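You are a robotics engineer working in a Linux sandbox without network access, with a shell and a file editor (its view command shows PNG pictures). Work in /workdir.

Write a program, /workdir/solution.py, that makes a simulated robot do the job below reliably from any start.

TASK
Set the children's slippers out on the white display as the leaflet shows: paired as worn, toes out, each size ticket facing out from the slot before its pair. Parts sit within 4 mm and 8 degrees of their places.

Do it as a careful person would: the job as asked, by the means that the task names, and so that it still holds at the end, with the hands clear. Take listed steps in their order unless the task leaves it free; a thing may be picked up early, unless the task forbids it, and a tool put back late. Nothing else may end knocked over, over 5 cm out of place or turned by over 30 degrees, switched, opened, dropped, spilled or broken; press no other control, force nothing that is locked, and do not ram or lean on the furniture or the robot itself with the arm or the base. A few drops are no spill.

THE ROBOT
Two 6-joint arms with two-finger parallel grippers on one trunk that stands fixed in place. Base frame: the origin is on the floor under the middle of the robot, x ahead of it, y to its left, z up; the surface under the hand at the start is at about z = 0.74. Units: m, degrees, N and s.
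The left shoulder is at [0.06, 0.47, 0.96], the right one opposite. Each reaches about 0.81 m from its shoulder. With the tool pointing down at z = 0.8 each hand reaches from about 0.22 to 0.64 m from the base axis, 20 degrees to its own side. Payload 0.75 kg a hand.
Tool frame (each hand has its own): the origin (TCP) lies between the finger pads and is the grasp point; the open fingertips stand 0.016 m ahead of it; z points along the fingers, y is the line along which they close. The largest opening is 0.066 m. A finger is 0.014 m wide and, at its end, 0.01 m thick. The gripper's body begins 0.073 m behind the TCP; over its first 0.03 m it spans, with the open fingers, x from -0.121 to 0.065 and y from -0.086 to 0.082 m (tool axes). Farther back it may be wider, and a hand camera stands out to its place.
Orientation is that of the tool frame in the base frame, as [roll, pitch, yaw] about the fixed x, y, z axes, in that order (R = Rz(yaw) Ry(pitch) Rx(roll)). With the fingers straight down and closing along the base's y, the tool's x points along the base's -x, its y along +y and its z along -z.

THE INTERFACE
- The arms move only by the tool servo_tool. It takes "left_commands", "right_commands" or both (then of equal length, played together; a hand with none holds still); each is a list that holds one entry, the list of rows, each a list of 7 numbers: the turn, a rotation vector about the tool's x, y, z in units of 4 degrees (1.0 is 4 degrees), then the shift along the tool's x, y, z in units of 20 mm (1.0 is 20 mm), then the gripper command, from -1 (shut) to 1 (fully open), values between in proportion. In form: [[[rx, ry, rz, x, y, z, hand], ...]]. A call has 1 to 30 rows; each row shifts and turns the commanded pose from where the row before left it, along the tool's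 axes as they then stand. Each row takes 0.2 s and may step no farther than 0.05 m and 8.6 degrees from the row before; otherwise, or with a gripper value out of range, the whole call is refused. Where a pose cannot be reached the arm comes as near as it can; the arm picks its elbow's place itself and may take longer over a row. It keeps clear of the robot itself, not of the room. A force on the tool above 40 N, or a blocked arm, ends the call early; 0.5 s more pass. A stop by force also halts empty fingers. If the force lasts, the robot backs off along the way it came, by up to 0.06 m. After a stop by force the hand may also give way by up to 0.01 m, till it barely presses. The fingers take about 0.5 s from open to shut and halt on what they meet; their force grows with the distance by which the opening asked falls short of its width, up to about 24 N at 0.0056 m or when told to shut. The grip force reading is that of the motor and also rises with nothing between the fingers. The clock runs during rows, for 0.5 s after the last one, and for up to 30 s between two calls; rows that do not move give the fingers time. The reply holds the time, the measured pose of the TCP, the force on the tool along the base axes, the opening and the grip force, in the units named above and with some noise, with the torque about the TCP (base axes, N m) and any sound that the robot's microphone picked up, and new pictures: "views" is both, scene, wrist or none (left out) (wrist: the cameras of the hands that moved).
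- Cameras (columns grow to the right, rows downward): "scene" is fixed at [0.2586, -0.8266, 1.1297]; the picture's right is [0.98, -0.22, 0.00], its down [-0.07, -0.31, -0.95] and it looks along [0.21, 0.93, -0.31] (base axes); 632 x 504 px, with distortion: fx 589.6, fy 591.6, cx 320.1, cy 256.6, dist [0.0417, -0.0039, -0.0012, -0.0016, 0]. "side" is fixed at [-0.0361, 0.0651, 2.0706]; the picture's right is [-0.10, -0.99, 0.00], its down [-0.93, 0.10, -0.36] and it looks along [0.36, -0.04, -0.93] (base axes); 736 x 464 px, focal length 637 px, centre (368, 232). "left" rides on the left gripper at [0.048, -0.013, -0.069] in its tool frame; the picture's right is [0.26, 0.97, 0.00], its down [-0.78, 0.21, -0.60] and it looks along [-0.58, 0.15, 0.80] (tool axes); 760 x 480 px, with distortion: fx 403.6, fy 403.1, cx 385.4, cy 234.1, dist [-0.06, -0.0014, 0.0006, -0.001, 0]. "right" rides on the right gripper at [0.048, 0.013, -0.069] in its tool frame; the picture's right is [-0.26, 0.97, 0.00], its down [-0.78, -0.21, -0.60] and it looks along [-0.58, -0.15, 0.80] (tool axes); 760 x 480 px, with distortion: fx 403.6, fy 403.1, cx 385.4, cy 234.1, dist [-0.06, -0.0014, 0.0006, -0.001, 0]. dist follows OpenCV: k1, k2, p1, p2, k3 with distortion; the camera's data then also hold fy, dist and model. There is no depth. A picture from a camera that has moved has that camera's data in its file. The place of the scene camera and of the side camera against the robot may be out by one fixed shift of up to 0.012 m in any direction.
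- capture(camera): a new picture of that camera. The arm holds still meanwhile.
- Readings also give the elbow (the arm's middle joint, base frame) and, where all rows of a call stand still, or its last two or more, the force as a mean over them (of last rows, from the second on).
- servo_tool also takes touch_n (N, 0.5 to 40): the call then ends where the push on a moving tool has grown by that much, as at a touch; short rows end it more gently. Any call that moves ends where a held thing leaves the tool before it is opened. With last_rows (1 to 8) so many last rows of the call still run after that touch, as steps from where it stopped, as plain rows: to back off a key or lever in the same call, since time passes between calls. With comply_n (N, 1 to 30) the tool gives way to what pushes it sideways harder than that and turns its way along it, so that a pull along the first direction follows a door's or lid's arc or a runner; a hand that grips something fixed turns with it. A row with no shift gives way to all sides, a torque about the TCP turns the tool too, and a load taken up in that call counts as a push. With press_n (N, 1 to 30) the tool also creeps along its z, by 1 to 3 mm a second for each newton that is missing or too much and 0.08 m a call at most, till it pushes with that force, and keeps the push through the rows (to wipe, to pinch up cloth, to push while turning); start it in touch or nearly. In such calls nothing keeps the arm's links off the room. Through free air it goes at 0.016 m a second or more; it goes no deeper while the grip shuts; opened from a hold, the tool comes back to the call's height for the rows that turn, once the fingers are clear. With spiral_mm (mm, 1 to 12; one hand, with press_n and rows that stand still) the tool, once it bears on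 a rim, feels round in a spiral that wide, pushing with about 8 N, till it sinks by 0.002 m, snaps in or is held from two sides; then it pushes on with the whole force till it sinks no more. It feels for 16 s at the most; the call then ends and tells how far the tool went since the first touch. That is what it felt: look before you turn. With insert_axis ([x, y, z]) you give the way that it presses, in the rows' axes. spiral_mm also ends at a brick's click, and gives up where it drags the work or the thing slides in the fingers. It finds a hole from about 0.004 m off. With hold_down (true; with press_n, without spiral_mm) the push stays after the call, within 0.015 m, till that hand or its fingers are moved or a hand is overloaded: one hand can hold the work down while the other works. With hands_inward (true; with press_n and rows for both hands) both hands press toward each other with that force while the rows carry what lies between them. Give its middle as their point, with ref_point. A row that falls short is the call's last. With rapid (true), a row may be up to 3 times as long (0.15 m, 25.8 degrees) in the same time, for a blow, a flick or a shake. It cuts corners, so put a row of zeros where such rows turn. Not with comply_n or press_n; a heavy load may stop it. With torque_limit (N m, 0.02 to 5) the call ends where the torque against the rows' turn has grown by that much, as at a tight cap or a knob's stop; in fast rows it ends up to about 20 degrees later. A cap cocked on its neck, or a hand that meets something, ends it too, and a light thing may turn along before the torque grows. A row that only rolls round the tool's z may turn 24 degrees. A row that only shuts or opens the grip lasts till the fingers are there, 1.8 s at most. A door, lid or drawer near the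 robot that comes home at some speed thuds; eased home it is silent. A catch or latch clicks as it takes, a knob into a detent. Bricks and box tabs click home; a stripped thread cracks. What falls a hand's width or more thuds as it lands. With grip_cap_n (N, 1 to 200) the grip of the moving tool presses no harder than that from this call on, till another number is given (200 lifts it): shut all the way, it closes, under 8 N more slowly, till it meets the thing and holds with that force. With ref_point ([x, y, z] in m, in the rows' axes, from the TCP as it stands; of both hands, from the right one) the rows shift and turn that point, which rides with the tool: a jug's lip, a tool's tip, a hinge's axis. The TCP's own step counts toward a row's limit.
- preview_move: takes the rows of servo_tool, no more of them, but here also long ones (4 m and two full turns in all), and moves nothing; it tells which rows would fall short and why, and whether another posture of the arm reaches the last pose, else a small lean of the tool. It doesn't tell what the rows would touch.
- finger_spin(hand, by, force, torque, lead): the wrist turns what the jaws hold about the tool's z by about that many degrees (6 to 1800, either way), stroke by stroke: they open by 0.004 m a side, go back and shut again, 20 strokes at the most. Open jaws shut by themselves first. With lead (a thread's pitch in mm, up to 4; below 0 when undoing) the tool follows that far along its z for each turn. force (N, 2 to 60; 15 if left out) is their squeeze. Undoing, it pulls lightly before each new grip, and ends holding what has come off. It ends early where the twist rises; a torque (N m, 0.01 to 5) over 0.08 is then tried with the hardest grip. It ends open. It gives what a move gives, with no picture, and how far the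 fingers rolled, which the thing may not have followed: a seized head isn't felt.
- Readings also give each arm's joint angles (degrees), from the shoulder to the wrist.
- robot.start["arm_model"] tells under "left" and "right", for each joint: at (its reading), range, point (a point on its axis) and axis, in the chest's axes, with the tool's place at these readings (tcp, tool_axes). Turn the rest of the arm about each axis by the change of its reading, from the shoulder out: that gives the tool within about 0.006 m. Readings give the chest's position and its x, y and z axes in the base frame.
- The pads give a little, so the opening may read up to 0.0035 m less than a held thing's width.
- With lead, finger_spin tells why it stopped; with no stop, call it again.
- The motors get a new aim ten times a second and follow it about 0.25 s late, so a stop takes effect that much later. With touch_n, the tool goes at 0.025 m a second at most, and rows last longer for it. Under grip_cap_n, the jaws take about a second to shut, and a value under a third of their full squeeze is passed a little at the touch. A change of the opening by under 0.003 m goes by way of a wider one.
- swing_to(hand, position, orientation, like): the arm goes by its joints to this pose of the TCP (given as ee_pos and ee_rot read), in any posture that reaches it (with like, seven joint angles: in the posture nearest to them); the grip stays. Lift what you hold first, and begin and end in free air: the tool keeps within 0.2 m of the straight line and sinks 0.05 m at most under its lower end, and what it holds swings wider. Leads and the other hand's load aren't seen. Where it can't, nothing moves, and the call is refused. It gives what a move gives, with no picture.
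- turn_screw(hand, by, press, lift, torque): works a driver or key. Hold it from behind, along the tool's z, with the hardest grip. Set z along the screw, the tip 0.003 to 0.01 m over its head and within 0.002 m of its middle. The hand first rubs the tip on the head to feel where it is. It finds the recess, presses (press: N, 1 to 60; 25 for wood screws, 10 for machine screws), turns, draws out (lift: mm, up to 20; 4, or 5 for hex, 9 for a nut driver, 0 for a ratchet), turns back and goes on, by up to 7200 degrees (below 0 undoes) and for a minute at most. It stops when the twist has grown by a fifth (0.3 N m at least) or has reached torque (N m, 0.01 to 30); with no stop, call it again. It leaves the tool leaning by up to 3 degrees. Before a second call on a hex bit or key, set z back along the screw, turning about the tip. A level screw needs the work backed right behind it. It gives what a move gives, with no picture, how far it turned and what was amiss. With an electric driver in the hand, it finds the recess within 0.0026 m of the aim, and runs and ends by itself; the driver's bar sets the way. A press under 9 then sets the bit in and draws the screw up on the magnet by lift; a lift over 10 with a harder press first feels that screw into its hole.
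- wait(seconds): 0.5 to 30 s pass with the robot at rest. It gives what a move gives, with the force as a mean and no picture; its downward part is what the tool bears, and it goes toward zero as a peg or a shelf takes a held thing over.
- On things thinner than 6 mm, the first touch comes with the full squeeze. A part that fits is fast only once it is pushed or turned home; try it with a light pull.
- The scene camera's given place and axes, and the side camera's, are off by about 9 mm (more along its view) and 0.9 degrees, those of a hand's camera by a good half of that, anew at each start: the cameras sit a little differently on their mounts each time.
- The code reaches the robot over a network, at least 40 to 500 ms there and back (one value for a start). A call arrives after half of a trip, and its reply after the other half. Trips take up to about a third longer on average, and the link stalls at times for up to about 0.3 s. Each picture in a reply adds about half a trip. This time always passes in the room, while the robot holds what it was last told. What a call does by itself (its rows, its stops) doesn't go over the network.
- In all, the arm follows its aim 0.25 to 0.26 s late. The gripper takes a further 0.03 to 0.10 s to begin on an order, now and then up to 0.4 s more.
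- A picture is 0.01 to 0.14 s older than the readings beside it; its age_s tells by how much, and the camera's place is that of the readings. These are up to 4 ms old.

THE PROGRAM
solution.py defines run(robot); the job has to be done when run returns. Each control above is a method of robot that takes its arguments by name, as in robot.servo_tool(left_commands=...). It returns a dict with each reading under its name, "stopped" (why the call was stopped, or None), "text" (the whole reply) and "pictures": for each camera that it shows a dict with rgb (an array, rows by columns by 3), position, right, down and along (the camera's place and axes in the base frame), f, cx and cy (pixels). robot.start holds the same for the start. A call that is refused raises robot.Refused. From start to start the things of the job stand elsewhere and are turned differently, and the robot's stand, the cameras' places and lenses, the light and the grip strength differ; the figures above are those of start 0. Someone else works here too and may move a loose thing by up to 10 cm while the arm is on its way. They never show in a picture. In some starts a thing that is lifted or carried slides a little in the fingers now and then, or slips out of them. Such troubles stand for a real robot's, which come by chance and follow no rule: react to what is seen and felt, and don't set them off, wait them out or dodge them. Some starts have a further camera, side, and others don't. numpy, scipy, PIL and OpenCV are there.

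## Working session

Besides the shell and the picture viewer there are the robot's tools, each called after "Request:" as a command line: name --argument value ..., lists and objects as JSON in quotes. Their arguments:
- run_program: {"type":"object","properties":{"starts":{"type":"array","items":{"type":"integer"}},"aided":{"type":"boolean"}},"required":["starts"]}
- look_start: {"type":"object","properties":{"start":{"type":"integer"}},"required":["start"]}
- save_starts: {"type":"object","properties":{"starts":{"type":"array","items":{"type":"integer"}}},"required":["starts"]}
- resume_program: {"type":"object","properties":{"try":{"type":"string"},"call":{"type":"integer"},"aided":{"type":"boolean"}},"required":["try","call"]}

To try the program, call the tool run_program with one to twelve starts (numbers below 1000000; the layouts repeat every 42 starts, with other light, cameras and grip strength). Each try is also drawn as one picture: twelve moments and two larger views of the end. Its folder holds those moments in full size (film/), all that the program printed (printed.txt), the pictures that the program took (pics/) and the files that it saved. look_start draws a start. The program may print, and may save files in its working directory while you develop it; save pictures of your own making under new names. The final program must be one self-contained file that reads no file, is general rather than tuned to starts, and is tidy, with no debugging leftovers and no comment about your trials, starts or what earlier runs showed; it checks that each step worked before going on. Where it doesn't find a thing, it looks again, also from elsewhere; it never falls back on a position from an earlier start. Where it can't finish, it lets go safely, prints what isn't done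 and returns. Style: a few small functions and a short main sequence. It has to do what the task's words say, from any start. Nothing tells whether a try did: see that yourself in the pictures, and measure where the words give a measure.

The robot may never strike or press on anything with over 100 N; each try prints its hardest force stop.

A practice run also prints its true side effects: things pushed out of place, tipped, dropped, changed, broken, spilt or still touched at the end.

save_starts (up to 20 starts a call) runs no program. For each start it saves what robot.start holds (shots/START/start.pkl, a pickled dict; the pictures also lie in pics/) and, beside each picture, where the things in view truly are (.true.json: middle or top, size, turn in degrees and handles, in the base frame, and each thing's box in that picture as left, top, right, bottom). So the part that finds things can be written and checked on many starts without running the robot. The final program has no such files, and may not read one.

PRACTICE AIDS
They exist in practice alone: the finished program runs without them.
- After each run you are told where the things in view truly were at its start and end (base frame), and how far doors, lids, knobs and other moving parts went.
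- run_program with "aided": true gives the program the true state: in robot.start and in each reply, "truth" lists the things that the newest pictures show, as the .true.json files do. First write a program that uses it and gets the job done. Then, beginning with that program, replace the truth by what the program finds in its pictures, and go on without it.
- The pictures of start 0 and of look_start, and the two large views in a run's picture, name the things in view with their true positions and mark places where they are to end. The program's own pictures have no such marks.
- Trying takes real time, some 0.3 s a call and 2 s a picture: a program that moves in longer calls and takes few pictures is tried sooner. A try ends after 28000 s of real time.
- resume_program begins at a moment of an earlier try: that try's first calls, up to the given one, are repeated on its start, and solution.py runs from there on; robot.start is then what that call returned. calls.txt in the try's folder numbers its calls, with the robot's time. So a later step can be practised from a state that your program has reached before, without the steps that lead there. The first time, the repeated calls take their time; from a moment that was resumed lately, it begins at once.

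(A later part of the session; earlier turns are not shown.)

```bash
cd /workdir; cat src/g_scene.py
```

```text
# ---------------------------------------------------------------- finding things

SEEN, STRAY_SEEN = 0.6, 0.77  # the least support for a thing that counts as found, and for a ticket outside a slot
MARKED, UNLIKELY = 0.3, 0.06  # the support that a slipper's known markings add, and that a tilt takes away
DAYLIGHT = 0.7  # how much brighter a ticket shows when it lies flat
MARGINS = np.array([2.0, 2.6, 3.0, 3.4]) * MM
PAD = pose([0.004, 0, 0.015])  # where the fingertips hold a ticket, in the tool frame
SLIP = np.r_[0.02, 0.01, 0.02, 20 * DEG, 180 * DEG, 20 * DEG]  # how unlikely each shift and turn is there
JOLT = np.r_[0.007, 0.007, 0.005, np.full(3, 10 * DEG)]


class Scene:
    """Where things are. Slippers go by (kind, foot), tickets by (kind, "ticket")."""

    def __init__(self):
        self.display = self.tray = self.holder = None
        self.things, self.lost = {}, {}  # the poses of the things found, and the last ones of the others
        self.patterns = {}  # what each slipper's upper looked like when it was first found
        self.checked = set()  # the things seen from close by since they were last moved
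        self.tries, self.searches = Counter(), Counter()  # times set on its place; times sought in vain

    def relief(self, without=(), tray=True):
        clouds = [apply(frame, SKINS[key]) for key, frame in self.things.items() if key not in without]
        fixtures = [(self.display, DISPLAY_TOP), (self.tray, NEIGHBOURS), (self.holder, HOLDER_TOP)] + [(self.tray, TRAY_TOP)] * tray
        return Relief(clouds + [apply(frame, points) for frame, points in fixtures if frame is not None])

    def lose(self, key):
        if key in self.things:
            self.lost[key] = self.things.pop(key)
        self.checked.discard(key)

    def disturb(self, frame):
        """Notes that the things round a pose may have been touched."""
        self.checked = {key for key in self.checked if norm(offset(frame, self.things[key])[:3]) > 0.1}

    def standing(self, place, yaw):
        """The pose of a thing that stands there: on the deck, in the tray or on the table."""
        x, y, _ = apply(inv(self.display), place)
        if 0 < x < 0.185 and abs(y) < 0.317:
            base, level = self.display, DECK_Z
        else:
            inside = np.all(np.abs(apply(inv(self.tray), place)[:2]) < TRAY_INSIDE)
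            base, level = self.tray, TRAY_FLOOR * inside
        return base @ pose([*apply(inv(base), place)[:2], level], turn(2, yaw - heading(base)))

    def goal(self, key):
        kind, part = key
        if part == "ticket":
            return self.display @ pose([SLOT_X, BAYS[kind] * MM, SLOT_FLOOR])
        return self.display @ pose([0.0925, (BAYS[kind] + 37.5 * FEET[part]) * MM, DECK_Z],
                                   turn(2, np.pi + FEET[part] * KINDS[kind].skew * DEG))

    def slots(self):
        return [self.holder @ slot for slot in HOLDER_SLOTS] + [self.goal(key) for key in TICKETS]

    def in_slot(self, frame):
        return any(norm(offset(slot @ TICKET_MIDDLE, frame @ TICKET_MIDDLE)[:3]) < 0.005 for slot in self.slots())

    def in_place(self, key):
        """Whether a thing is on its place; a slipper's margin grows with each try, a ticket may rock in its slot."""
        if key not in self.things:
            return False
        error = offset(self.goal(key), self.things[key])
        if key in TICKETS:
            return norm(error[:3]) < 3 * MM and bool(np.all(np.abs(error[3:]) < np.array([4, 9, 6]) * DEG))
        return norm(error[:3]) < MARGINS[min(self.tries[key], len(MARGINS) - 1)] and norm(error[3:]) < 5 * DEG


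def name(key):
    return f"{key[0]} ticket" if key in TICKETS else f"{key[1]} {key[0]} slipper"


def nearest(views, place, count):
    """The views that show a place best: steep and from close by."""
    showing = [view for view in views if view.sample(place[None, None])[1].all()]
    return sorted(showing, key=lambda view: norm((view.eye - place) * [2, 2, 1]))[:count]


def best_fits(shape, starts, views, reaches, relief, spread, count=1):
    return sorted((fit(shape, start, views, reaches, relief, spread) for start in starts), key=lambda found: -found.support)[:count]


def seek(shape, starts, views, relief, spread=STANDING, rounds=0):
    """The best fit from many rough poses; each round tries again round the best so far."""
    chance, scale = np.random.default_rng(0), 0.45 if shape is TICKET else 1
    coarse, fine = scale * np.array([12, 6]), scale * np.array([8, 5, 3, 2])
    best = best_fits(shape, starts, views[:2], coarse, relief, spread, 3)
    best = best_fits(shape, [found.frame for found in best], views, fine, relief, spread, 3)
    for _ in range(rounds):
        starts = [moved(found.frame, chance.normal(size=6) * np.minimum(scale * JOLT, spread)) for found in best for _ in range(4)]
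        best = sorted(best + best_fits(shape, starts, views, fine, relief, spread, 3), key=lambda found: -found.support)[:3]
    return best[0]


def ticket_near(frame, views, relief):
    """The best fit of a ticket that may have slid and tipped a little from this pose."""
    starts = [frame @ pose([x, 0, z + 0.029], turn(1, tip)) @ pose([0, 0, -0.029])
              for x, z, tip in grid((-0.005, 0, 0.005), (-0.005, 0, 0.005), (-0.16, 0, 0.16))]
    return seek(TICKET, starts, views, relief, LOOSE, 3)


def ticket_in_hand(view, held, relief):
    """The best fit of a ticket that may have slid a little in the fingers, and swung about them by much."""
    pad, expected = view.tool @ PAD, view.tool @ held

    def rating(found):
        return found.support - np.sum((offset(np.eye(4), inv(pad) @ found.frame @ inv(expected) @ pad) / SLIP) ** 2)

    best = [Fit(expected, 0)]
    for shifts, swings, reaches, count in (((-4, 0, 4), range(-63, 64, 7), (4, 2.5, 1.5), 5),
                                           ([0], (-4, 0, 4), (3, 2, 1.3, 0.9), 2), ((-1.5, 0, 1.5), (-3, 0, 3), (2, 1.3, 0.9), 1)):
        starts = [pad @ pose([x * MM, 0, z * MM], turn(1, swing * DEG)) @ inv(pad) @ found.frame
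                  for found in best for x, z, swing in grid(shifts, shifts, swings)]
        best = sorted((fit(TICKET, start, [view], reaches, relief, LOOSE) for start in starts), key=rating)[-count:]
    return best[0]


def colour_at(views, points):
    samples = [shade[seen] for shade, seen in (view.sample(points[None]) for view in views)]
    return np.median(np.vstack(samples), axis=0) if sum(map(len, samples)) > 8 else None


def colour_gap(colour, other, lit=0):
    """How unlike two log colours are; the hue counts for more than the light, which may be stronger by lit."""
    light = np.mean(colour - other, axis=-1, keepdims=True)
    return np.abs(light - np.clip(light, 0, lit))[..., 0] + 2.5 * norm(colour - other - light, axis=-1)


def has_colour(views, points, kind, colours, lit=0):
    colour = colour_at(views, points)
    gaps = {} if colour is None else {other: colour_gap(colour - lit, colours[other]) for other in colours}
    return bool(gaps) and min(gaps, key=gaps.get) == kind and gaps[kind] < 0.6


def shows_print(views, frame):
    """Whether the size is printed where it would be on a ticket in this pose; None if no view can tell."""
    samples = [view.sample(apply(frame, TICKET_SIZE)) for view in views if unit(apply(inv(frame), view.eye))[0] < -0.2]
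    contrasts = [np.median(np.abs(shade[3:] - shade[:-3]).mean(2)) for shade, seen in samples if seen.all()]
    return bool(max(contrasts) > 0.04) if contrasts else None


def lies_flat(ticket):
    return abs(ticket[2, 0]) > 0.93


def is_tilted(slipper):
    return bool(slipper[2, 2] < np.cos(3 * DEG))


def resting_poses(scene, frame):
    """The poses near this one in which a ticket is seated in a slot or lies flat."""
    middle = frame @ TICKET_MIDDLE
    poses = [slot for slot in scene.slots() if norm(offset(slot @ TICKET_MIDDLE, middle)[:3]) < 0.016]
    if lies_flat(frame):
        floor = scene.standing(middle[:3, 3], np.arctan2(middle[1, 2], middle[0, 2]))
        poses.append(floor @ pose([0, 0, 0.0015], turn(1, np.pi / 2) @ turn(2, np.pi * (middle[2, 0] > 0))) @ inv(TICKET_MIDDLE))
    return poses


def read_ticket(scene, key, found, views, last):
    """A ticket's fit, or one at rest that does nearly as well, turned to agree with its print or else its last pose."""
    ranks = {True: 2, None: 1, False: 0}
    starts = resting_poses(scene, found.frame) + resting_poses(scene, last)
    for at_rest in best_fits(TICKET, starts, views, (2.5, 1.5, 1.1, 0.9), scene.relief([key]), RESTING):
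        if at_rest.support > found.support - 0.16:
            found = Fit(at_rest.frame, max(found.support, at_rest.support))
    return found._replace(frame=max((found.frame @ flip for flip in TICKET_FLIPS),
                                    key=lambda frame: (ranks[shows_print(views, frame)], -norm(offset(last, frame)[3:]))))


def is_there(scene, key, found, views):
    """Whether a fit shows this thing: by its outline and its colour, and by a ticket's print."""
    if key in SLIPPERS:
        upper = apply(found.frame, SLIPPERS[key].points[22:34, 3:11].reshape(-1, 3))
        return found.support > SEEN and has_colour(views, upper, key[0], SLIPPER_COLOURS)
    return (found.support > (SEEN if scene.in_slot(found.frame) else STRAY_SEEN) and shows_print(views, found.frame) is not False
            and has_colour(views, apply(found.frame, TICKET_GROUND), key[0], TICKET_COLOURS, DAYLIGHT * abs(found.frame[2, 0])))


def find_fixture(views, picture, pattern, edges, yaws):
    seed = search(picture, pattern, yaws * DEG)
    starts = [seed @ pose(shift * MM) for shift in grid((-10, 0, 10), (-5, 5), [0])]
    found, = best_fits(edges, starts, views, (8, 5, 3), None, STANDING * [1, 1, 3, 1, 1, 1])
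    return fit(edges, found.frame, views, (3, 2, 1.5), None, STANDING * [1, 1, 3, 2, 2, 1])


def discs(scene, views, foot):
    """Places where the coloured mark of this foot shows, save in the slippers that are known."""
    places = []
    for view in views:
        red, green, blue = np.moveaxis(view.shade, 2, 0)
        mask = green - np.maximum(red, blue) > 0.13 if foot == "right" else 2 * np.minimum(red - green, 1) - np.abs(green - blue) > 0.85
        mask = cv2.morphologyEx(mask.astype(np.uint8) & view.free, cv2.MORPH_CLOSE, np.ones((7, 7)))
        _, _, boxes, middles = cv2.connectedComponentsWithStats(mask)
        for (_, _, width, height, area), ray in zip(boxes[1:], view.rays(middles)[1:]):
            place = view.on_level(ray[None], 0.77)[0]
            place = view.on_level(ray[None], scene.standing(place, 0)[2, 3] + DISC[2])[0]
            pixel = norm(place - view.eye) / view.lens[0, 0] / MM
            if area * pixel ** 2 > 45 and max(width, height) * pixel < 34 and ray[2] < -0.7 and place[0] < scene.display[0, 3] + 0.19:
                places.append((area * pixel ** 2, place))
    known, kept = [apply(frame, DISC) for key, frame in scene.things.items() if key in SLIPPERS], []
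    for _, place in sorted(places, key=lambda entry: -entry[0]):
        if all(norm(place - other) > 0.027 for other in known + kept):
            kept.append(place)
    return kept


def pattern(key, frame, views):
    """The fine markings that the views show on the upper of a slipper in this pose, scaled to a norm of one."""
    total = np.zeros(VAMPS[key].shape)
    for shade, seen in (view.sample(apply(frame, VAMPS[key])) for view in views):
        layers = np.dstack([shade, np.ones_like(seen)]) * seen[..., None]
        fine, coarse = (cv2.GaussianBlur(layers, (0, 0), blur) for blur in (0.8, 4))
        total = total + (fine[..., :3] / (fine[..., 3:] + 1e-3) - coarse[..., :3] / (coarse[..., 3:] + 1e-3)) * seen[..., None]
    return unit(total.ravel())


def likeness(scene, key, frame, views):
    return scene.patterns[key] @ pattern(key, frame, views) if key in scene.patterns else 0


def level_slipper(scene, key, near, views, relief):
    """The best fit of a slipper that stands flat near this pose: by its known markings, and then by its outline."""
    def rating(frame):
        return likeness(scene, key, frame, views)

    near, middle = scene.standing((near @ SLIPPER_MIDDLE)[:3, 3], heading(near)), pose([0.022, 0, 0])
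    best = max((near @ pose(shift * MM) for shift in 2.5 * grid(range(-5, 6), range(-4, 5), [0])), key=rating)
    for step in (1.5, 1.5, 1.5, 1, 1, 0.6, 0.6, 0.3):
        best = max((best @ middle @ pose([x * MM, y * MM, 0], turn(2, 2 * yaw * DEG)) @ inv(middle)
                    for x, y, yaw in step * grid(*[(-1, 0, 1)] * 3)), key=rating)
    start, reaches = (best, (2.5, 1.5)) if rating(best) > SEEN else (near, (7, 4, 2.5, 1.5))
    found = fit(SLIPPERS[key], start, views, reaches, relief)
    return Fit(found.frame, found.support + MARKED * max(rating(found.frame), 0))


def tilted_slipper(scene, key, near, views, relief):
    """The best fit of a slipper however it lies near this pose; its markings tell how it is rolled."""
    found = seek(SLIPPERS[key], [near], views, relief, LOOSE, 2)
    rolled = [found.frame @ SLIPPER_MIDDLE @ pose(axes=turn(0, roll * DEG)) @ inv(SLIPPER_MIDDLE) for roll in range(-18, 19, 3)]
    marks = [likeness(scene, key, frame, views) for frame in rolled]
    if max(marks) > 0.45:
        return Fit(rolled[np.argmax(marks)], found.support + MARKED * max(marks) - UNLIKELY)
    return Fit(found.frame, found.support - UNLIKELY)


def track(scene, key, views):
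    """Corrects the place of a thing from new views, and tells whether it was there."""
    frame, relief = scene.things[key], scene.relief([key])
    if key in TICKETS:
        found = read_ticket(scene, key, ticket_near(frame, views, relief), views, frame)
    else:
        ways = [level_slipper] + [tilted_slipper] * is_tilted(frame)
        found = max((way(scene, key, frame, views, relief) for way in ways), key=lambda one: one.support)
    there = is_there(scene, key, found, views)
    if there:
        scene.things[key] = found.frame
    return there


def track_tray(scene, views):
    """Follows the light tray, which creeps when it is touched."""
    starts = [scene.tray @ pose([x * MM, 0, 0]) for x in (0, -5, 5, -10, 10, 15)]
    spread, relief = STANDING * [0.2, 0.1, 0.1, 0.1, 0.1, 0.02], scene.relief(tray=False)
    found, = best_fits(TRAY_EDGES, starts, views, (3, 2, 1.5), relief, spread)
    if found.support > 0.5:
        scene.tray = found.frame


def track_holder(scene, views, guesses=()):
    """Follows the holder, which is dragged when a ticket is drawn, and moves the tickets in it along."""
    starts = [*guesses, *(scene.holder @ pose([x, 0, 0]) for x in (-0.01, 0, 0.01))]
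    found = seek(HOLDER_EDGES, starts, nearest(views, starts[0][:3, 3], 4), scene.relief())
    if found.support > SEEN:
        for key in TICKETS:
            inside = inv(scene.holder) @ scene.things.get(key, np.eye(4))
            if any(norm(offset(slot, inside)[:3]) < 0.008 for slot in HOLDER_SLOTS):
                scene.things[key] = found.frame @ inside
        scene.holder = found.frame


def accept(scene, views, fits):
    """Enters the best of these fits that show their things and lie clear of the others."""
    for found, key in sorted(fits, key=lambda entry: -entry[0].support):
        free = all(norm(offset(found.frame, other)[:3]) > 0.03 for other in scene.things.values())
        near = nearest(views, found.frame[:3, 3] + 0.03 * UP, 5)
        if key not in scene.things and free and is_there(scene, key, found, near):
            scene.things[key] = found.frame
            if key in SLIPPERS:
                scene.patterns.setdefault(key, pattern(key, found.frame, near))


def find_slippers(scene, views):
    """Seeks the slippers that have not been found before by their marks, standing flat."""
    relief = scene.relief()
    for foot in FEET:
        missing, fits = [(kind, foot) for kind in KINDS if (kind, foot) not in scene.patterns], []
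        for disc in discs(scene, views, foot) if missing else []:
            starts = [scene.standing(disc - turn(2, yaw) @ DISC, yaw) for yaw in np.arange(0, 360, 15) * DEG]
            fits += [(seek(SLIPPERS[key], starts, nearest(views, disc, 5), relief), key) for key in missing]
        accept(scene, views, fits)


def find_tickets(scene, views):
    """Seeks the missing tickets in the holder's slots."""
    for start in (scene.holder @ slot for slot in HOLDER_SLOTS):
        near = nearest([view for view in views if apply(inv(start), view.eye)[0] < -0.04], start[:3, 3] + 0.035 * UP, 4)
        found = fit(TICKET, start, near, (4, 2.5, 1.5), scene.relief())
        accept(scene, near, [(found, key) for key in TICKETS])


def colour_maps(views, darkest, lit):
    """For each pixel, how well it agrees with a colour in light that is stronger by up to lit."""
    gaps = [colour_gap(view.shade, np.float32(darkest), lit) for view in views]
    return [cv2.GaussianBlur(np.exp(-(gap / 0.25) ** 2), (0, 0), 1.5) * view.free for view, gap in zip(views, gaps)]


def mean_likeness(views, maps, points):
    """The mean over the views that show them, for rows of points that lie close together."""
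    total = count = 0
    for view, likeness in zip(views, maps):
        pixels = view.project(points)
        total = total + cv2.remap(likeness, pixels, None, cv2.INTER_LINEAR)
        count = count + cv2.remap(view.free, pixels, None, cv2.INTER_NEAREST)
    return total / (count + 0.5)


def likely_spots(scene, views, maps, height, count, chance):
    """Random points on top of all that is known, most of them where the colour shows at this height above."""
    relief, spots = scene.relief(), grid(MAP_X, MAP_Y, [0])
    spots[:, 2] = relief.tight[relief.cells(spots)]
    odds = mean_likeness(views, maps, spots.reshape(len(MAP_X), -1, 3) + height * UP)
    odds = cv2.blur(odds, (int(height / MAP_CELL),) * 2).ravel() ** 2
    odds = odds * np.where(spots[:, 2] > TABLE_Z + 0.04, 0.1, 1) * (spots[:, 0] < scene.display[0, 3] + 0.25) + 1e-9
    return chance.choice(spots, count, p=odds / odds.sum()) + chance.normal(size=(count, 3)) * [0.008, 0.008, 0]


def breed(rate, middles, turns, brood, chance):
    """The five poses that rate best after some generations of ever smaller random changes to the best ones."""
    for jolt in (1, 0.8, 0.65, 0.5, 0.35, 0.25, 0):
        order = np.argsort(-rate(middles, turns.as_matrix().transpose(0, 2, 1), jolt))
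        best = order[np.sort(np.unique(np.round(middles[order, :2] / 0.015), axis=0, return_index=True)[1])[:12]]
        parents = np.repeat(best, brood)
        steps = chance.normal(size=(len(parents), 6)) * jolt * JOLT * (np.arange(len(parents)) % brood > 0)[:, None]
        middles, turns = middles[parents] + steps[:, :3], Rotation.from_rotvec(steps[:, 3:]) * turns[parents]
    return [pose(middles[i * brood], turns[i * brood].as_matrix()) for i in range(5)]


def ticket_guesses(scene, views, kind, count=12000):
    """Rough poses whose outline has the ticket's colour inside and not outside."""
    chance, maps = np.random.default_rng(0), colour_maps(views, TICKET_COLOURS[kind], DAYLIGHT)

    def rate(middles, axes, _):
        inside, beside = (mean_likeness(views, maps, middles[:, None] + points @ axes) for points in (TICKET_PLAIN, TICKET_BESIDE))
        return inside.sum(1) - beside.sum(1)

    spots, angles = likely_spots(scene, views, maps, 0.005, count, chance), chance.uniform(-np.pi, np.pi, (count, 3)) * [1, 0.5, 0]
    angles[::2, 1], angles[::3, 2] = np.pi / 2, np.pi / 2
    spots[:, 2] += 0.002 + chance.uniform(0, 0.025, count) * np.cos(angles[:, 1])
    return [middle @ inv(TICKET_MIDDLE) for middle in breed(rate, spots, Rotation.from_euler("ZYX", angles), 300, chance)]


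def slipper_guesses(scene, views, key, count=6000):
    """Rough poses, resting on what is known, whose outline has the slipper's colour inside and another outside."""
    chance, relief = np.random.default_rng(len(views)), scene.relief()
    maps = colour_maps(views, np.subtract(SLIPPER_COLOURS[key[0]], 0.4), 0.6)
    layers = [np.dstack([cv2.blur(view.shade, (5, 5)), likeness, view.free]) for view, likeness in zip(views, maps)]
    skin = chance.choice(np.dstack([SLIPPERS[key].points - SLIPPER_MIDDLE[:3, 3], SLIPPERS[key].normals]).reshape(-1, 6), 240)

    def rate(middles, axes, jolt):
        points, normals = skin[:, :3] @ axes, skin[:, 3:] @ axes
        placed = (points + middles[:, None]).reshape(-1, 3)
        middles[:, 2] += (relief.tight[relief.cells(placed)] - placed[:, 2]).reshape(len(axes), -1).max(1) - 0.002
        total = seen = 0
        for view, layer in zip(views, layers):
            edge = np.argsort(np.abs(normals @ unit(view.eye - middles)[..., None]), axis=1)[:, :40]
            at, out = np.take_along_axis(points, edge, 1) + middles[:, None], np.take_along_axis(normals, edge, 1)
            inner, outer = (cv2.remap(layer, view.project(at + side * (0.002 + 0.006 * jolt) * out), None, cv2.INTER_NEAREST)
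                            for side in (-1, 1))
            contrast = np.minimum(norm(inner[..., :3] - outer[..., :3], axis=2) / 0.35, 1)
            total, seen = total + (inner[..., 3] * outer[..., 4] * contrast).sum(1), seen + (inner * outer)[..., 4].sum(1)
        return total / (seen + 20)

    angles = chance.normal(size=(count, 3)) * np.c_[np.full(count, 9), np.full(count, 0.25), chance.choice((0.2, 1.2), count)]
    middles = breed(rate, likely_spots(scene, views, maps, 0.035, count, chance), Rotation.from_euler("ZYX", angles), 120, chance)
    return [middle @ inv(SLIPPER_MIDDLE) for middle in middles]


def find_stray_slipper(scene, views, key):
    """Seeks a slipper by its colour, however it lies."""
    relief, fits = scene.relief(), []
    for guess in slipper_guesses(scene, views, key)[:4]:
        near = nearest(views, (guess @ SLIPPER_MIDDLE)[:3, 3], 5)
        starts = guess, guess @ pose(axes=turn(2, np.pi))
        fits += [(way(scene, key, start, near, relief), key) for way in (level_slipper, tilted_slipper) for start in starts if near]
    accept(scene, views, fits)


def find_stray_ticket(scene, views, key):
    """Seeks a ticket by its colour, however it lies, and askew in its slot."""
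    fits = []
    for guess in ticket_guesses(scene, views, key[0]) + [scene.goal(key), scene.lost.get(key, scene.holder)]:
        near = nearest(views, (guess @ TICKET_MIDDLE)[:3, 3], 5)
        starts = [guess @ TICKET_MIDDLE @ pose(axes=turn(2, half) @ turn(0, quarter)) @ inv(TICKET_MIDDLE)
                  for half, quarter in grid((0, np.pi), (0, np.pi / 2))]
        fits.append((read_ticket(scene, key, seek(TICKET, starts, near, scene.relief(), LOOSE, 2), near, guess), key))
    accept(scene, views, fits)


def find_display(scene, arms, shots):
    views = [develop(shot) for shot in shots]
    found = find_fixture(views, mosaic(views, 0.77), DISPLAY_PATTERN, DISPLAY_EDGES, np.arange(-9, 10, 1.5))
    if found.support < 0.7:
        raise Trouble("the display was not found")
    scene.display = found.frame
    deck = apply(scene.display, grid(np.arange(20, 170, 10), np.arange(-300, 300, 10), [DECK_Z / MM]) * MM)
    for arm in arms:
        arm.white += colour_at([view for view, shot in zip(views, shots) if shot.arm is arm], deck)


def find_tray(scene, views):
    found = find_fixture(views, mosaic(views, 0.755), TRAY_PATTERN, TRAY_EDGES, np.arange(-30, 31, 1.5))
    if found.support < SEEN:
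        raise Trouble("the tray was not found")
    scene.tray = found.frame


def find_holder(views):
    return find_fixture(views, mosaic(views, 0.755), HOLDER_PATTERN, HOLDER_EDGES, np.arange(-90, 90, 6)).frame


def find_things(scene, views):
    """Follows the known things that these views show well, and seeks the others."""
    for key, frame in list(scene.things.items()):
        near = nearest(views, frame[:3, 3] + 0.03 * UP, 5)
        if key in SLIPPERS and len(near) >= 3 and not track(scene, key, near):
            scene.lose(key)
    find_slippers(scene, views)
    for key in SLIPPERS:
        if key not in scene.things and any((key[0], foot) in scene.patterns for foot in FEET):
            find_stray_slipper(scene, views, key)
    if not all(key in scene.things for key in TICKETS):
        track_holder(scene, views)
        track_holder(scene, views, [find_holder(views)])
        find_tickets(scene, views)
    for key in TICKETS:
        if key not in scene.things:
            find_stray_ticket(scene, views, key)
```

```bash
cd /workdir; cat src/a_geometry.py src/b_arm.py src/c_vision.py
```

```text
"""Sets the children's slippers and their size tickets out on the display.

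Lengths are in metres and angles in radians, save in the tables marked mm.
"""
import contextlib
import itertools
from collections import Counter, namedtuple

import cv2
import numpy as np
from numpy.linalg import inv, norm
from scipy.interpolate import PchipInterpolator, griddata
from scipy.sparse.csgraph import dijkstra
from scipy.spatial.transform import Rotation

MM, DEG = 1e-3, np.pi / 180
UP = np.array([0.0, 0.0, 1.0])
TABLE_Z = 0.74


class Trouble(Exception):
    """A step did not work out."""


# ---------------------------------------------------------------- geometry

def pose(place=(0, 0, 0), axes=np.eye(3)):
    matrix = np.eye(4)
    matrix[:3, :3], matrix[:3, 3] = axes, place
    return matrix


def turn(axis, angle):
    """Rotation about the x (0), y (1) or z (2) axis."""
    i, j = (axis + 1) % 3, (axis + 2) % 3
    matrix = np.eye(3)
    matrix[i, i] = matrix[j, j] = np.cos(angle)
    matrix[j, i], matrix[i, j] = np.sin(angle), -np.sin(angle)
    return matrix


def apply(frame, points):
    return np.asarray(points) @ frame[:3, :3].T + frame[:3, 3]


def unit(vectors):
    return vectors / (norm(vectors, axis=-1, keepdims=True) + 1e-12)


def heading(frame):
    return np.arctan2(frame[1, 0], frame[0, 0])


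def offset(start, end):
    """Shift and rotation vector, in base axes, that lead from one pose to another."""
    rotation = Rotation.from_matrix(end[:3, :3] @ start[:3, :3].T)
    return np.r_[end[:3, 3] - start[:3, 3], rotation.as_rotvec()]


def moved(frame, step):
    """The pose after a shift in base axes, and a rotation vector if one follows."""
    rotation = Rotation.from_rotvec(step[3:]).as_matrix() if len(step) > 3 else np.eye(3)
    return pose(frame[:3, 3] + step[:3], rotation @ frame[:3, :3])


def between(start, end, step=0.02, angle=6 * DEG):
    """Poses along the straight way, the start left out."""
    way = offset(start, end)
    count = int(max(norm(way[:3]) / step, norm(way[3:]) / angle)) + 1
    return [moved(start, way * (i + 1) / count) for i in range(count)]


def grid(*axes):
    return np.stack(np.meshgrid(*axes, indexing="ij"), -1).reshape(-1, len(axes))


def rim(low, high, z):
    """The line round a level rectangle, counterclockwise."""
    return [(*low, z), (high[0], low[1], z), (*high, z), (low[0], high[1], z), (*low, z)]


# ---------------------------------------------------------------- the arms

SIDES = {"left": 1, "right": -1}
UPPER_ARM, FOREARM, HAND = np.array([0.06, 0.0, 0.3]), 0.3, 0.2
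JOINT_LOW = np.array([-120, -60, 24, -115, 12, -170]) * DEG
JOINT_HIGH = np.array([120, 69.3, 150, 115, 122, 170]) * DEG
JOINT_STEP = np.array([3.5, 3.5, 4.5, 6, 6, 7]) * DEG
FULL_OPENING, FINGERTIP = 0.066, 0.018
POINTING_DOWN = np.diag([-1.0, 1.0, -1.0])
# How far the soft joints lie off their command, by weight and by friction, at half a metre's reach.
SAG = np.array([0, 1.0, 0.4, 0, 0, 0]) * DEG
FRICTION = np.array([0.05, 0.7, 0.38, 0.2, 0.25, 0.2]) * DEG
FINE_JOINTS = np.eye(6)[[0, 3, 4]]
TOUCH = 18  # N; more than the joints' friction shows


def finger_points(opening):
    """Points on each of the two fingers, in the tool frame."""
    back, across, out = grid(np.r_[0:36:4, 40:80:8] * MM, np.linspace(-1, 1, 5), [0, 1]).T
    x = 0.002 + 0.07 * back + across * (0.0045 + 0.26 * back)
    y = opening / 2 + 0.001 + out * (0.0035 + 0.38 * back * (1 - 0.55 * np.abs(across)))
    return [np.c_[x, side * y, FINGERTIP - back] for side in (1, -1)]


BODY = np.vstack([grid(np.linspace(-28, 28, 5), np.linspace(-82, 82, 13), [-74, -108]),
                  grid(np.linspace(32, 68, 4), np.linspace(-30, 30, 6), [-62, -88]),
                  grid(np.linspace(-121, -60, 5), np.linspace(-35, 35, 6), [-90, -140])]) * MM


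def gripper_points(opening):
    return np.vstack(finger_points(opening) + [BODY])


def camera_frame(picture):
    left, _, right = np.linalg.svd(np.c_[picture["right"], picture["down"], picture["along"]])
    return pose(picture["position"], left @ right)


class Arm:
    """One arm. Poses are true ones: the calibrated error of its readings is taken out."""

    def __init__(self, robot, side):
        self.robot, self.side, self.reply, self.other = robot, side, robot.start, None
        self.home = pose([0.28, 0.54 * SIDES[side], 1.03], POINTING_DOWN)
        self.load = self.held = None  # the thing in the fingers, and its pose in the tool frame
        self.shoulder = np.array([0.06, 0.47 * SIDES[side], 0.96])
        self.errors = np.zeros(12)  # of the six joint readings, then of the camera's mount
        self.white = np.zeros(3, np.float32)  # the log colour of the deck in its camera
        self.lens_mount = inv(self.reading()) @ camera_frame(robot.start["pictures"][side])
        self.aim = self.forward(self.inverse(self.reading()) - 0.6 * SAG)  # the pose commanded
        self.goal, self.opening = self.reading(), FULL_OPENING  # the true pose that this is meant to give
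        self.sense, self.lead = np.zeros(6), np.zeros(6)  # the way each joint last turned, and its learnt lag
        self.adrift = False  # whether the robot has changed the commanded pose by itself

    def forward(self, q):
        waist = turn(2, q[0])
        forearm = waist @ turn(1, q[1] + q[2])
        axes = forearm @ turn(2, q[3]) @ turn(1, q[4]) @ turn(2, q[5])
        wrist = self.shoulder + waist @ turn(1, q[1]) @ UPPER_ARM + FOREARM * forearm[:, 2]
        return pose(wrist + HAND * axes[:, 2], axes)

    def inverse(self, tool):
        """Joint angles for a pose; where it is out of reach, the elbow comes out straight."""
        wrist = tool[:3, 3] - HAND * tool[:3, 2] - self.shoulder
        upper, kink = norm(UPPER_ARM), np.arctan2(UPPER_ARM[0], UPPER_ARM[2])
        bend = np.arccos(np.clip((wrist @ wrist - upper ** 2 - FOREARM ** 2) / (2 * upper * FOREARM), -1, 1))
        waist = np.arctan2(wrist[1], wrist[0])
        lift = (np.arctan2(norm(wrist[:2]), wrist[2])
                - np.arctan2(FOREARM * np.sin(bend), upper + FOREARM * np.cos(bend)))
        rest = (turn(2, waist) @ turn(1, lift + bend)).T @ tool[:3, :3]
        return np.array([waist, lift - kink, bend + kink, np.arctan2(rest[1, 2], rest[0, 2]),
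                         np.arccos(np.clip(rest[2, 2], -1, 1)), np.arctan2(rest[2, 1], -rest[2, 0])])

    def reaches(self, tool, start=None):
        """Whether the arm can take this pose, and come to it straight from another without a joint going round."""
        q = self.inverse(tool) - self.errors[:6]
        return bool(np.all(q > JOINT_LOW) and np.all(q < JOINT_HIGH) and (start is None or np.abs(q - self.inverse(start)).max() < 2))

    def sweep(self, start, end):
        """Poses along the way that turns all joints evenly, the start left out."""
        first, last = self.inverse(start), self.inverse(end)
        count = int(np.abs((last - first) / JOINT_STEP).max()) + 1
        return [self.forward(q) for q in np.linspace(first, last, count + 1)[1:]]

    def read(self, name):
        return self.reply[f"{self.side}_{name}"]

    def reading(self):
        return pose(self.read("ee_pos"), Rotation.from_euler("xyz", self.read("ee_rot"), degrees=True).as_matrix())

    def joints(self):
        signs = np.where([1, 0, 0, 1, 0, 1], -SIDES[self.side], 1)
        return np.delete(self.read("joint angles"), 2) * DEG * signs

    def correction(self, q, errors):
        return self.forward(q + errors[:6]) @ inv(self.forward(q))

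    @property
    def tool(self):
        return self.correction(self.joints(), self.errors) @ self.reading()

    def camera(self, q, given, errors):
        """The true pose of the hand camera, from the one that came with its picture."""
        return self.correction(q, errors) @ given @ moved(np.eye(4), errors[6:])

    def aim_for(self, tool):
        """The pose to command next, so that the tool comes to this one."""
        q, load = self.inverse(tool), np.ones(6)
        load[1] = norm((tool[:3, 3] - self.shoulder)[:2]) / 0.5
        self.sense, self.goal = np.clip(self.sense + (q - self.inverse(self.goal)) / (0.3 * DEG), -1, 1), tool
        return self.forward(q - self.errors[:6] + self.lead + load * (FRICTION * self.sense - SAG))

    def follow(self, tools, rest=0, **options):
        """Moves through these poses. Tells whether it got through without a stop."""
        rows, grip = [], self.opening / FULL_OPENING * 2 - 1
        for tool in tools:
            for aim in between(self.aim, self.aim_for(tool), 0.045, 8.3 * DEG):
                step = offset(np.eye(4), inv(self.aim) @ aim)
                rows.append([*(step[3:] / (4 * DEG)).tolist(), *(step[:3] / 0.02).tolist(), grip])
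                self.aim = aim
        rows += [[0.0] * 6 + [grip]] * rest
        for first in range(0, len(rows), 30):
            self.reply = self.robot.servo_tool(**{f"{self.side}_commands": [rows[first:first + 30]]}, **options)
            if self.reply["stopped"]:
                self.aim, self.adrift = self.aim_for(self.tool), True
                return False
        if norm(offset(self.goal, self.tool) * [1, 1, 1, 0.15, 0.15, 0.15]) > 0.04:
            self.aim, self.adrift = self.aim_for(self.tool), True
            self.realign()
            raise Trouble(f"the {self.side} arm has not followed")
        return True

    def realign(self):
        """Sets the commanded pose anew where it is no longer known; the hand is in free air."""
        if self.adrift:
            angles = Rotation.from_matrix(self.aim[:3, :3]).as_euler("xyz", degrees=True)
            with contextlib.suppress(self.robot.Refused):
                self.reply = self.robot.swing_to(hand=self.side, position=self.aim[:3, 3].tolist(),
                                                 orientation=angles.tolist(), like=list(self.read("joint angles")))
                self.adrift = False

    def go(self, tools, **options):
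        if not self.follow(tools, **options):
            raise Trouble(f"the {self.side} arm was stopped: {self.reply['stopped']}")

    def slide(self, tool, step=0.012):
        self.go(between(self.goal, tool, step))

    def approach(self, tool, away, gaps, **options):
        """Comes to a pose from one direction, and learns the joints' lag at these mm before it."""
        for gap in gaps:
            self.slide(moved(tool, gap * MM * away))
            self.lead += 0.7 * np.clip(self.inverse(self.goal) - self.inverse(self.tool), -2 * DEG, 2 * DEG)
        return self.follow(between(self.goal, tool, 0.012), **options)

    def trim(self, ways, within, point=(0, 0, 0)):
        """Brings a point of the tool onto its goal along some directions, by the joints that stick least."""
        q, target = self.inverse(self.goal), apply(self.goal, point)
        slopes = np.array([ways @ (apply(self.forward(q + 1e-4 * joint), point) - target) / 1e-4 for joint in FINE_JOINTS])
        for _ in range(6):
            error = ways @ (target - apply(self.tool, point))
            if norm(error) < within:
                return True
            self.lead += 0.7 * np.clip(error, -0.003, 0.003) @ np.linalg.pinv(slopes) @ FINE_JOINTS
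            self.go([self.goal])
        return False

    def grip(self, opening, **options):
        self.opening = float(np.clip(opening, 0, FULL_OPENING))
        self.follow([], rest=2, **options)
        return self.read("grip_width")


# ---------------------------------------------------------------- pictures

class View:
    """A hand camera's picture with the place it was taken from."""

    def __init__(self, picture, frame):
        self.rgb, self.frame = np.asarray(picture["rgb"], np.uint8), frame
        self.lens = np.array([[picture["f"], 0, picture["cx"]],
                              [0, picture.get("fy", picture["f"]), picture["cy"]], [0, 0, 1.0]])
        self.dist = np.array(picture.get("dist", np.zeros(5)), float)
        self.shade = cv2.GaussianBlur(np.log(self.rgb.astype(np.float32) + 15), (0, 0), 0.8)
        self.free = np.zeros(self.rgb.shape[:2], np.uint8)
        self.free[3:-3, 3:-3] = 1

    @property
    def eye(self):
        return self.frame[:3, 3]

    def hide(self, points, margin=9):
        """Takes the outline round these points out of the picture."""
        pixels = self.project(points, limit=3.0)
        pixels = pixels[pixels[:, 0] > -9000].astype(np.int32)
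        if len(pixels) > 2:
            hull = cv2.convexHull(pixels)
            cv2.fillConvexPoly(self.free, hull, 0)
            cv2.polylines(self.free, [hull], True, 0, 2 * margin)

    def project(self, points, limit=1.3):
        local = (points - self.eye) @ self.frame[:3, :3]
        x, y = np.moveaxis(local[..., :2] / np.maximum(local[..., 2:], 1e-6), -1, 0)
        k1, k2, p1, p2, _ = self.dist
        square = np.minimum(x * x + y * y, 1.7)
        scale = 1 + k1 * square + k2 * square ** 2
        plane = np.stack([x * scale + 2 * p1 * x * y + p2 * (square + 2 * x * x),
                          y * scale + p1 * (square + 2 * y * y) + 2 * p2 * x * y], -1)
        pixels = plane * np.diag(self.lens)[:2] + self.lens[:2, 2]
        return np.where((np.hypot(x, y) < limit)[..., None], pixels, -9999).astype(np.float32)

    def sample(self, points):
        """Log colours at a table of points, and which of them are in sight."""
        pixels = self.project(points)
        return (cv2.remap(self.shade, pixels, None, cv2.INTER_LINEAR),
                cv2.remap(self.free, pixels, None, cv2.INTER_NEAREST) > 0)

    def slopes(self, pixels):
        return cv2.undistortPoints(np.reshape(pixels, (-1, 1, 2)).astype(float), self.lens, self.dist)[:, 0]

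    def rays(self, pixels):
        slopes = self.slopes(pixels)
        return unit(np.c_[slopes, np.ones(len(slopes))] @ self.frame[:3, :3].T)

    def on_level(self, rays, z):
        return self.eye + rays * (z - self.eye[2]) / np.minimum(rays[:, 2:], -0.05)


def find_edges(view, points, normals, darker, reach):
    """How far along its normal an edge lies from each point, and how sure that is.

    Where darker is set, only those edges count that turn darker along the normal.
    """
    pixel = norm(points - view.eye, axis=1) / view.lens[0, 0]
    span = np.maximum(reach, 2.5 * pixel)[:, None]
    steps = np.linspace(-1, 1, 31) * span
    shade, seen = view.sample(points[:, None] + steps[..., None] * normals[:, None])
    change = np.gradient(shade, axis=1)
    slope = np.where(darker[:, None], np.maximum(-change[..., :2].sum(2), 0), norm(change, axis=2)) * pixel[:, None] / (span / 15)
    peaks = (slope[:, 1:-1] >= slope[:, :-2]) & (slope[:, 1:-1] > slope[:, 2:])
    rated = peaks * np.minimum(slope[:, 1:-1], 0.3) * np.exp(-np.linspace(-1.2, 1.2, 29) ** 2)
    rows, best = np.arange(len(points)), rated.argmax(1) + 1
    before, peak, after = (slope[rows, best + i] for i in (-1, 0, 1))
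    fraction = np.clip((after - before) / (4 * peak - 2 * before - 2 * after + 1e-9), -0.5, 0.5)
    sure = np.clip(peak / 0.08 - 0.25, 0, 1) * peaks.any(1)
    return steps[rows, best] + fraction * span[:, 0] / 15, sure, seen.all(1), pixel


class Loft:
    """A smooth body, given as rings of points; its edges are its outline as seen."""

    def __init__(self, rings):
        self.points = rings
        around = np.roll(rings, -1, 1) - np.roll(rings, 1, 1)
        self.normals = unit(np.cross(around, np.gradient(rings, axis=0)))

    def edges(self, eye):
        facing = np.sum(unit(eye - self.points) * self.normals, -1)
        both, found = np.dstack([self.points, self.normals, facing]), []
        for one, other in ((both[1:], both[:-1]), (both, np.roll(both, 1, 1))):
            crossing = one[..., 6] * other[..., 6] < 0
            one, other = one[crossing], other[crossing]
            found.append(one + (other - one) * one[:, 6:] / (one[:, 6:] - other[:, 6:]))
        found = np.vstack(found)
        return found[:, :3], unit(found[:, 3:6]), np.zeros(len(found), bool)


class Wire:
    """Straight edges, given as lines through corners in mm. A bright face lies to their left."""

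    def __init__(self, lines, step):
        points, ways = [], []
        for line in lines:
            for start, end in zip(np.array(line[:-1]) * MM, np.array(line[1:]) * MM):
                count = int(norm(end - start) / (step * MM)) + 2
                points.append(start + (np.arange(count)[:, None] + 0.5) / count * (end - start))
                ways.append(np.tile(unit(end - start), (count, 1)))
        self.points, self.ways = np.vstack(points), np.vstack(ways)

    def edges(self, eye):
        return self.points, unit(np.cross(self.ways, eye - self.points)), np.ones(len(self.points), bool)


class Card:
    """A box standing on its frame's origin, with a bright label on the face toward -x; sizes in mm."""

    def __init__(self, size, label):
        half, parts = np.array(size) / 2, []
        for along, one, other in ((1, 2, 0), (2, 0, 1)):
            for a, b in grid((1, -1), (1, -1)):
                faces, way = np.eye(3)[[one, other]] * [[a], [b]], np.eye(3)[along] * half
                middle = faces.sum(0) * half + half * UP
                parts.append((Wire([[middle - way, middle + way]], 2), faces))
        corners = [(-half[0], y, z) for y, z, _ in rim(*label, 0)][::-1]
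        for side, step in zip(zip(corners, corners[1:]), (0.5, 2, 0.5, 2)):
            parts.append((Wire([side], step), [[-1, 0, 0], [0, 0, 0]]))
        self.points, self.ways = (np.vstack([getattr(wire, name) for wire, _ in parts]) for name in ("points", "ways"))
        self.faces = np.vstack([np.tile(faces, (len(wire.points), 1, 1)) for wire, faces in parts])

    def edges(self, eye):
        facing = np.sort(np.einsum("nki,ni->nk", self.faces, unit(eye - self.points)), axis=1)
        shown = (facing[:, 1] > 0) & ((facing[:, 0] <= 0) | (facing[:, 0] > 0.4))
        return self.points[shown], unit(np.cross(self.ways, eye - self.points))[shown], ~self.faces[shown, 1].any(1)


def edge_misses(shape, frame, views, reach, relief):
    """For each edge point in sight: place, normal, distance to the edge seen, sureness, pixel size.

    Also tells how many there would be if nothing stood in front of them.
    """
    found, offered = [np.zeros((0, 9))], 0
    for view in views:
        points, normals, darker = shape.edges(apply(inv(frame), view.eye))
        points, normals = apply(frame, points), normals @ frame[:3, :3].T
        shown = view.sample(points[None])[1][0]
        offered += shown.sum()
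        if relief is not None:
            shown[shown] = relief.in_sight(points[shown], view.eye)
        if shown.any():
            miss, sure, seen, pixel = find_edges(view, points[shown], normals[shown], darker[shown], reach)
            found.append(np.c_[points[shown], normals[shown], miss, sure, pixel][seen])
    return np.vstack(found), offered


Fit = namedtuple("Fit", "frame support")
STANDING = np.r_[0.02, 0.02, 0.0007, 0.2 * DEG, 0.2 * DEG, 20 * DEG]
RESTING = np.r_[0.002, 0.002, 0.001, 0.5 * DEG, 0.5 * DEG, 3 * DEG]
LOOSE = np.r_[0.02, 0.02, 0.01, np.full(3, 15 * DEG)]


def fit(shape, start, views, reaches, relief=None, spread=STANDING):
    """Moves a shape onto its edges, sought within each of the reaches (mm) in turn.

    Spread tells how freely it shifts and turns; support is the share of its edges that are met.
    """
    frame = start
    for reach in reaches:
        found, offered = edge_misses(shape, frame, views, reach * MM, relief)
        points, normals, (miss, sure, pixel) = found[:, :3], found[:, 3:6], found[:, 6:].T
        slopes = np.c_[normals, np.cross(points - frame[:3, 3], normals)] * spread
        step, gone = np.zeros(6), offset(start, frame) / spread
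        for _ in range(4):
            weighted = slopes.T * sure / ((0.3 * reach * MM + pixel) ** 2 + (miss - slopes @ step) ** 2) / 8
            step = np.linalg.solve(weighted @ slopes + np.eye(6), weighted @ miss - gone)
        frame = moved(frame, step * spread)
    met = sure * np.exp(-((miss - slopes @ step) / (min(0.7, reach ** 2 / 5) * MM + pixel)) ** 2)
    return Fit(frame, met.sum() / (max(len(met), 0.75 * offered) + 10))


MAP_CELL, MAP_X, MAP_Y = 0.004, np.arange(0.2, 0.9, 0.004), np.arange(-0.68, 0.68, 0.004)


def mosaic(views, z):
    """The table from above: what most of the steep views show at this height."""
    points = grid(MAP_X, MAP_Y, [z]).reshape(len(MAP_X), len(MAP_Y), 3)
    layers = []
    for view in views:
        shade, seen = view.sample(points)
        layers.append(np.where((seen & (unit(view.eye - points)[..., 2] > 0.6))[..., None], shade, np.inf))
    layers = np.sort(layers, axis=0)
    middle = np.take_along_axis(layers, np.isfinite(layers).sum(0, keepdims=True) // 2, 0)[0]
    return np.where(np.isfinite(middle), middle, np.median(middle[np.isfinite(middle[..., 0])], axis=0))


def search(picture, patches, yaws):
    """The place on the table where a mosaic best shows a pattern.

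    Each patch is two corners in mm, and weights for the mean log colour between them.
    """
    best, reach = (-np.inf, None), np.arange(-110, 111) * MAP_CELL / MM
    for yaw in yaws:
        spots = (grid(reach, reach) @ turn(2, yaw)[:2, :2]).reshape(len(reach), len(reach), 2)
        masks = [np.all((spots >= low) & (spots < high), axis=2) for low, high, _ in patches]
        kernel = sum(mask[..., None] * np.array(patch[2]) / mask.sum() for mask, patch in zip(masks, patches))
        score = sum(cv2.filter2D(picture[..., k], -1, kernel[..., k], borderType=cv2.BORDER_REPLICATE) for k in range(3))
        i, j = np.unravel_index(score.argmax(), score.shape)
        if score[i, j] > best[0]:
            best = score[i, j], pose([MAP_X[i], MAP_Y[j], TABLE_Z], turn(2, yaw))
    return best[1]
```

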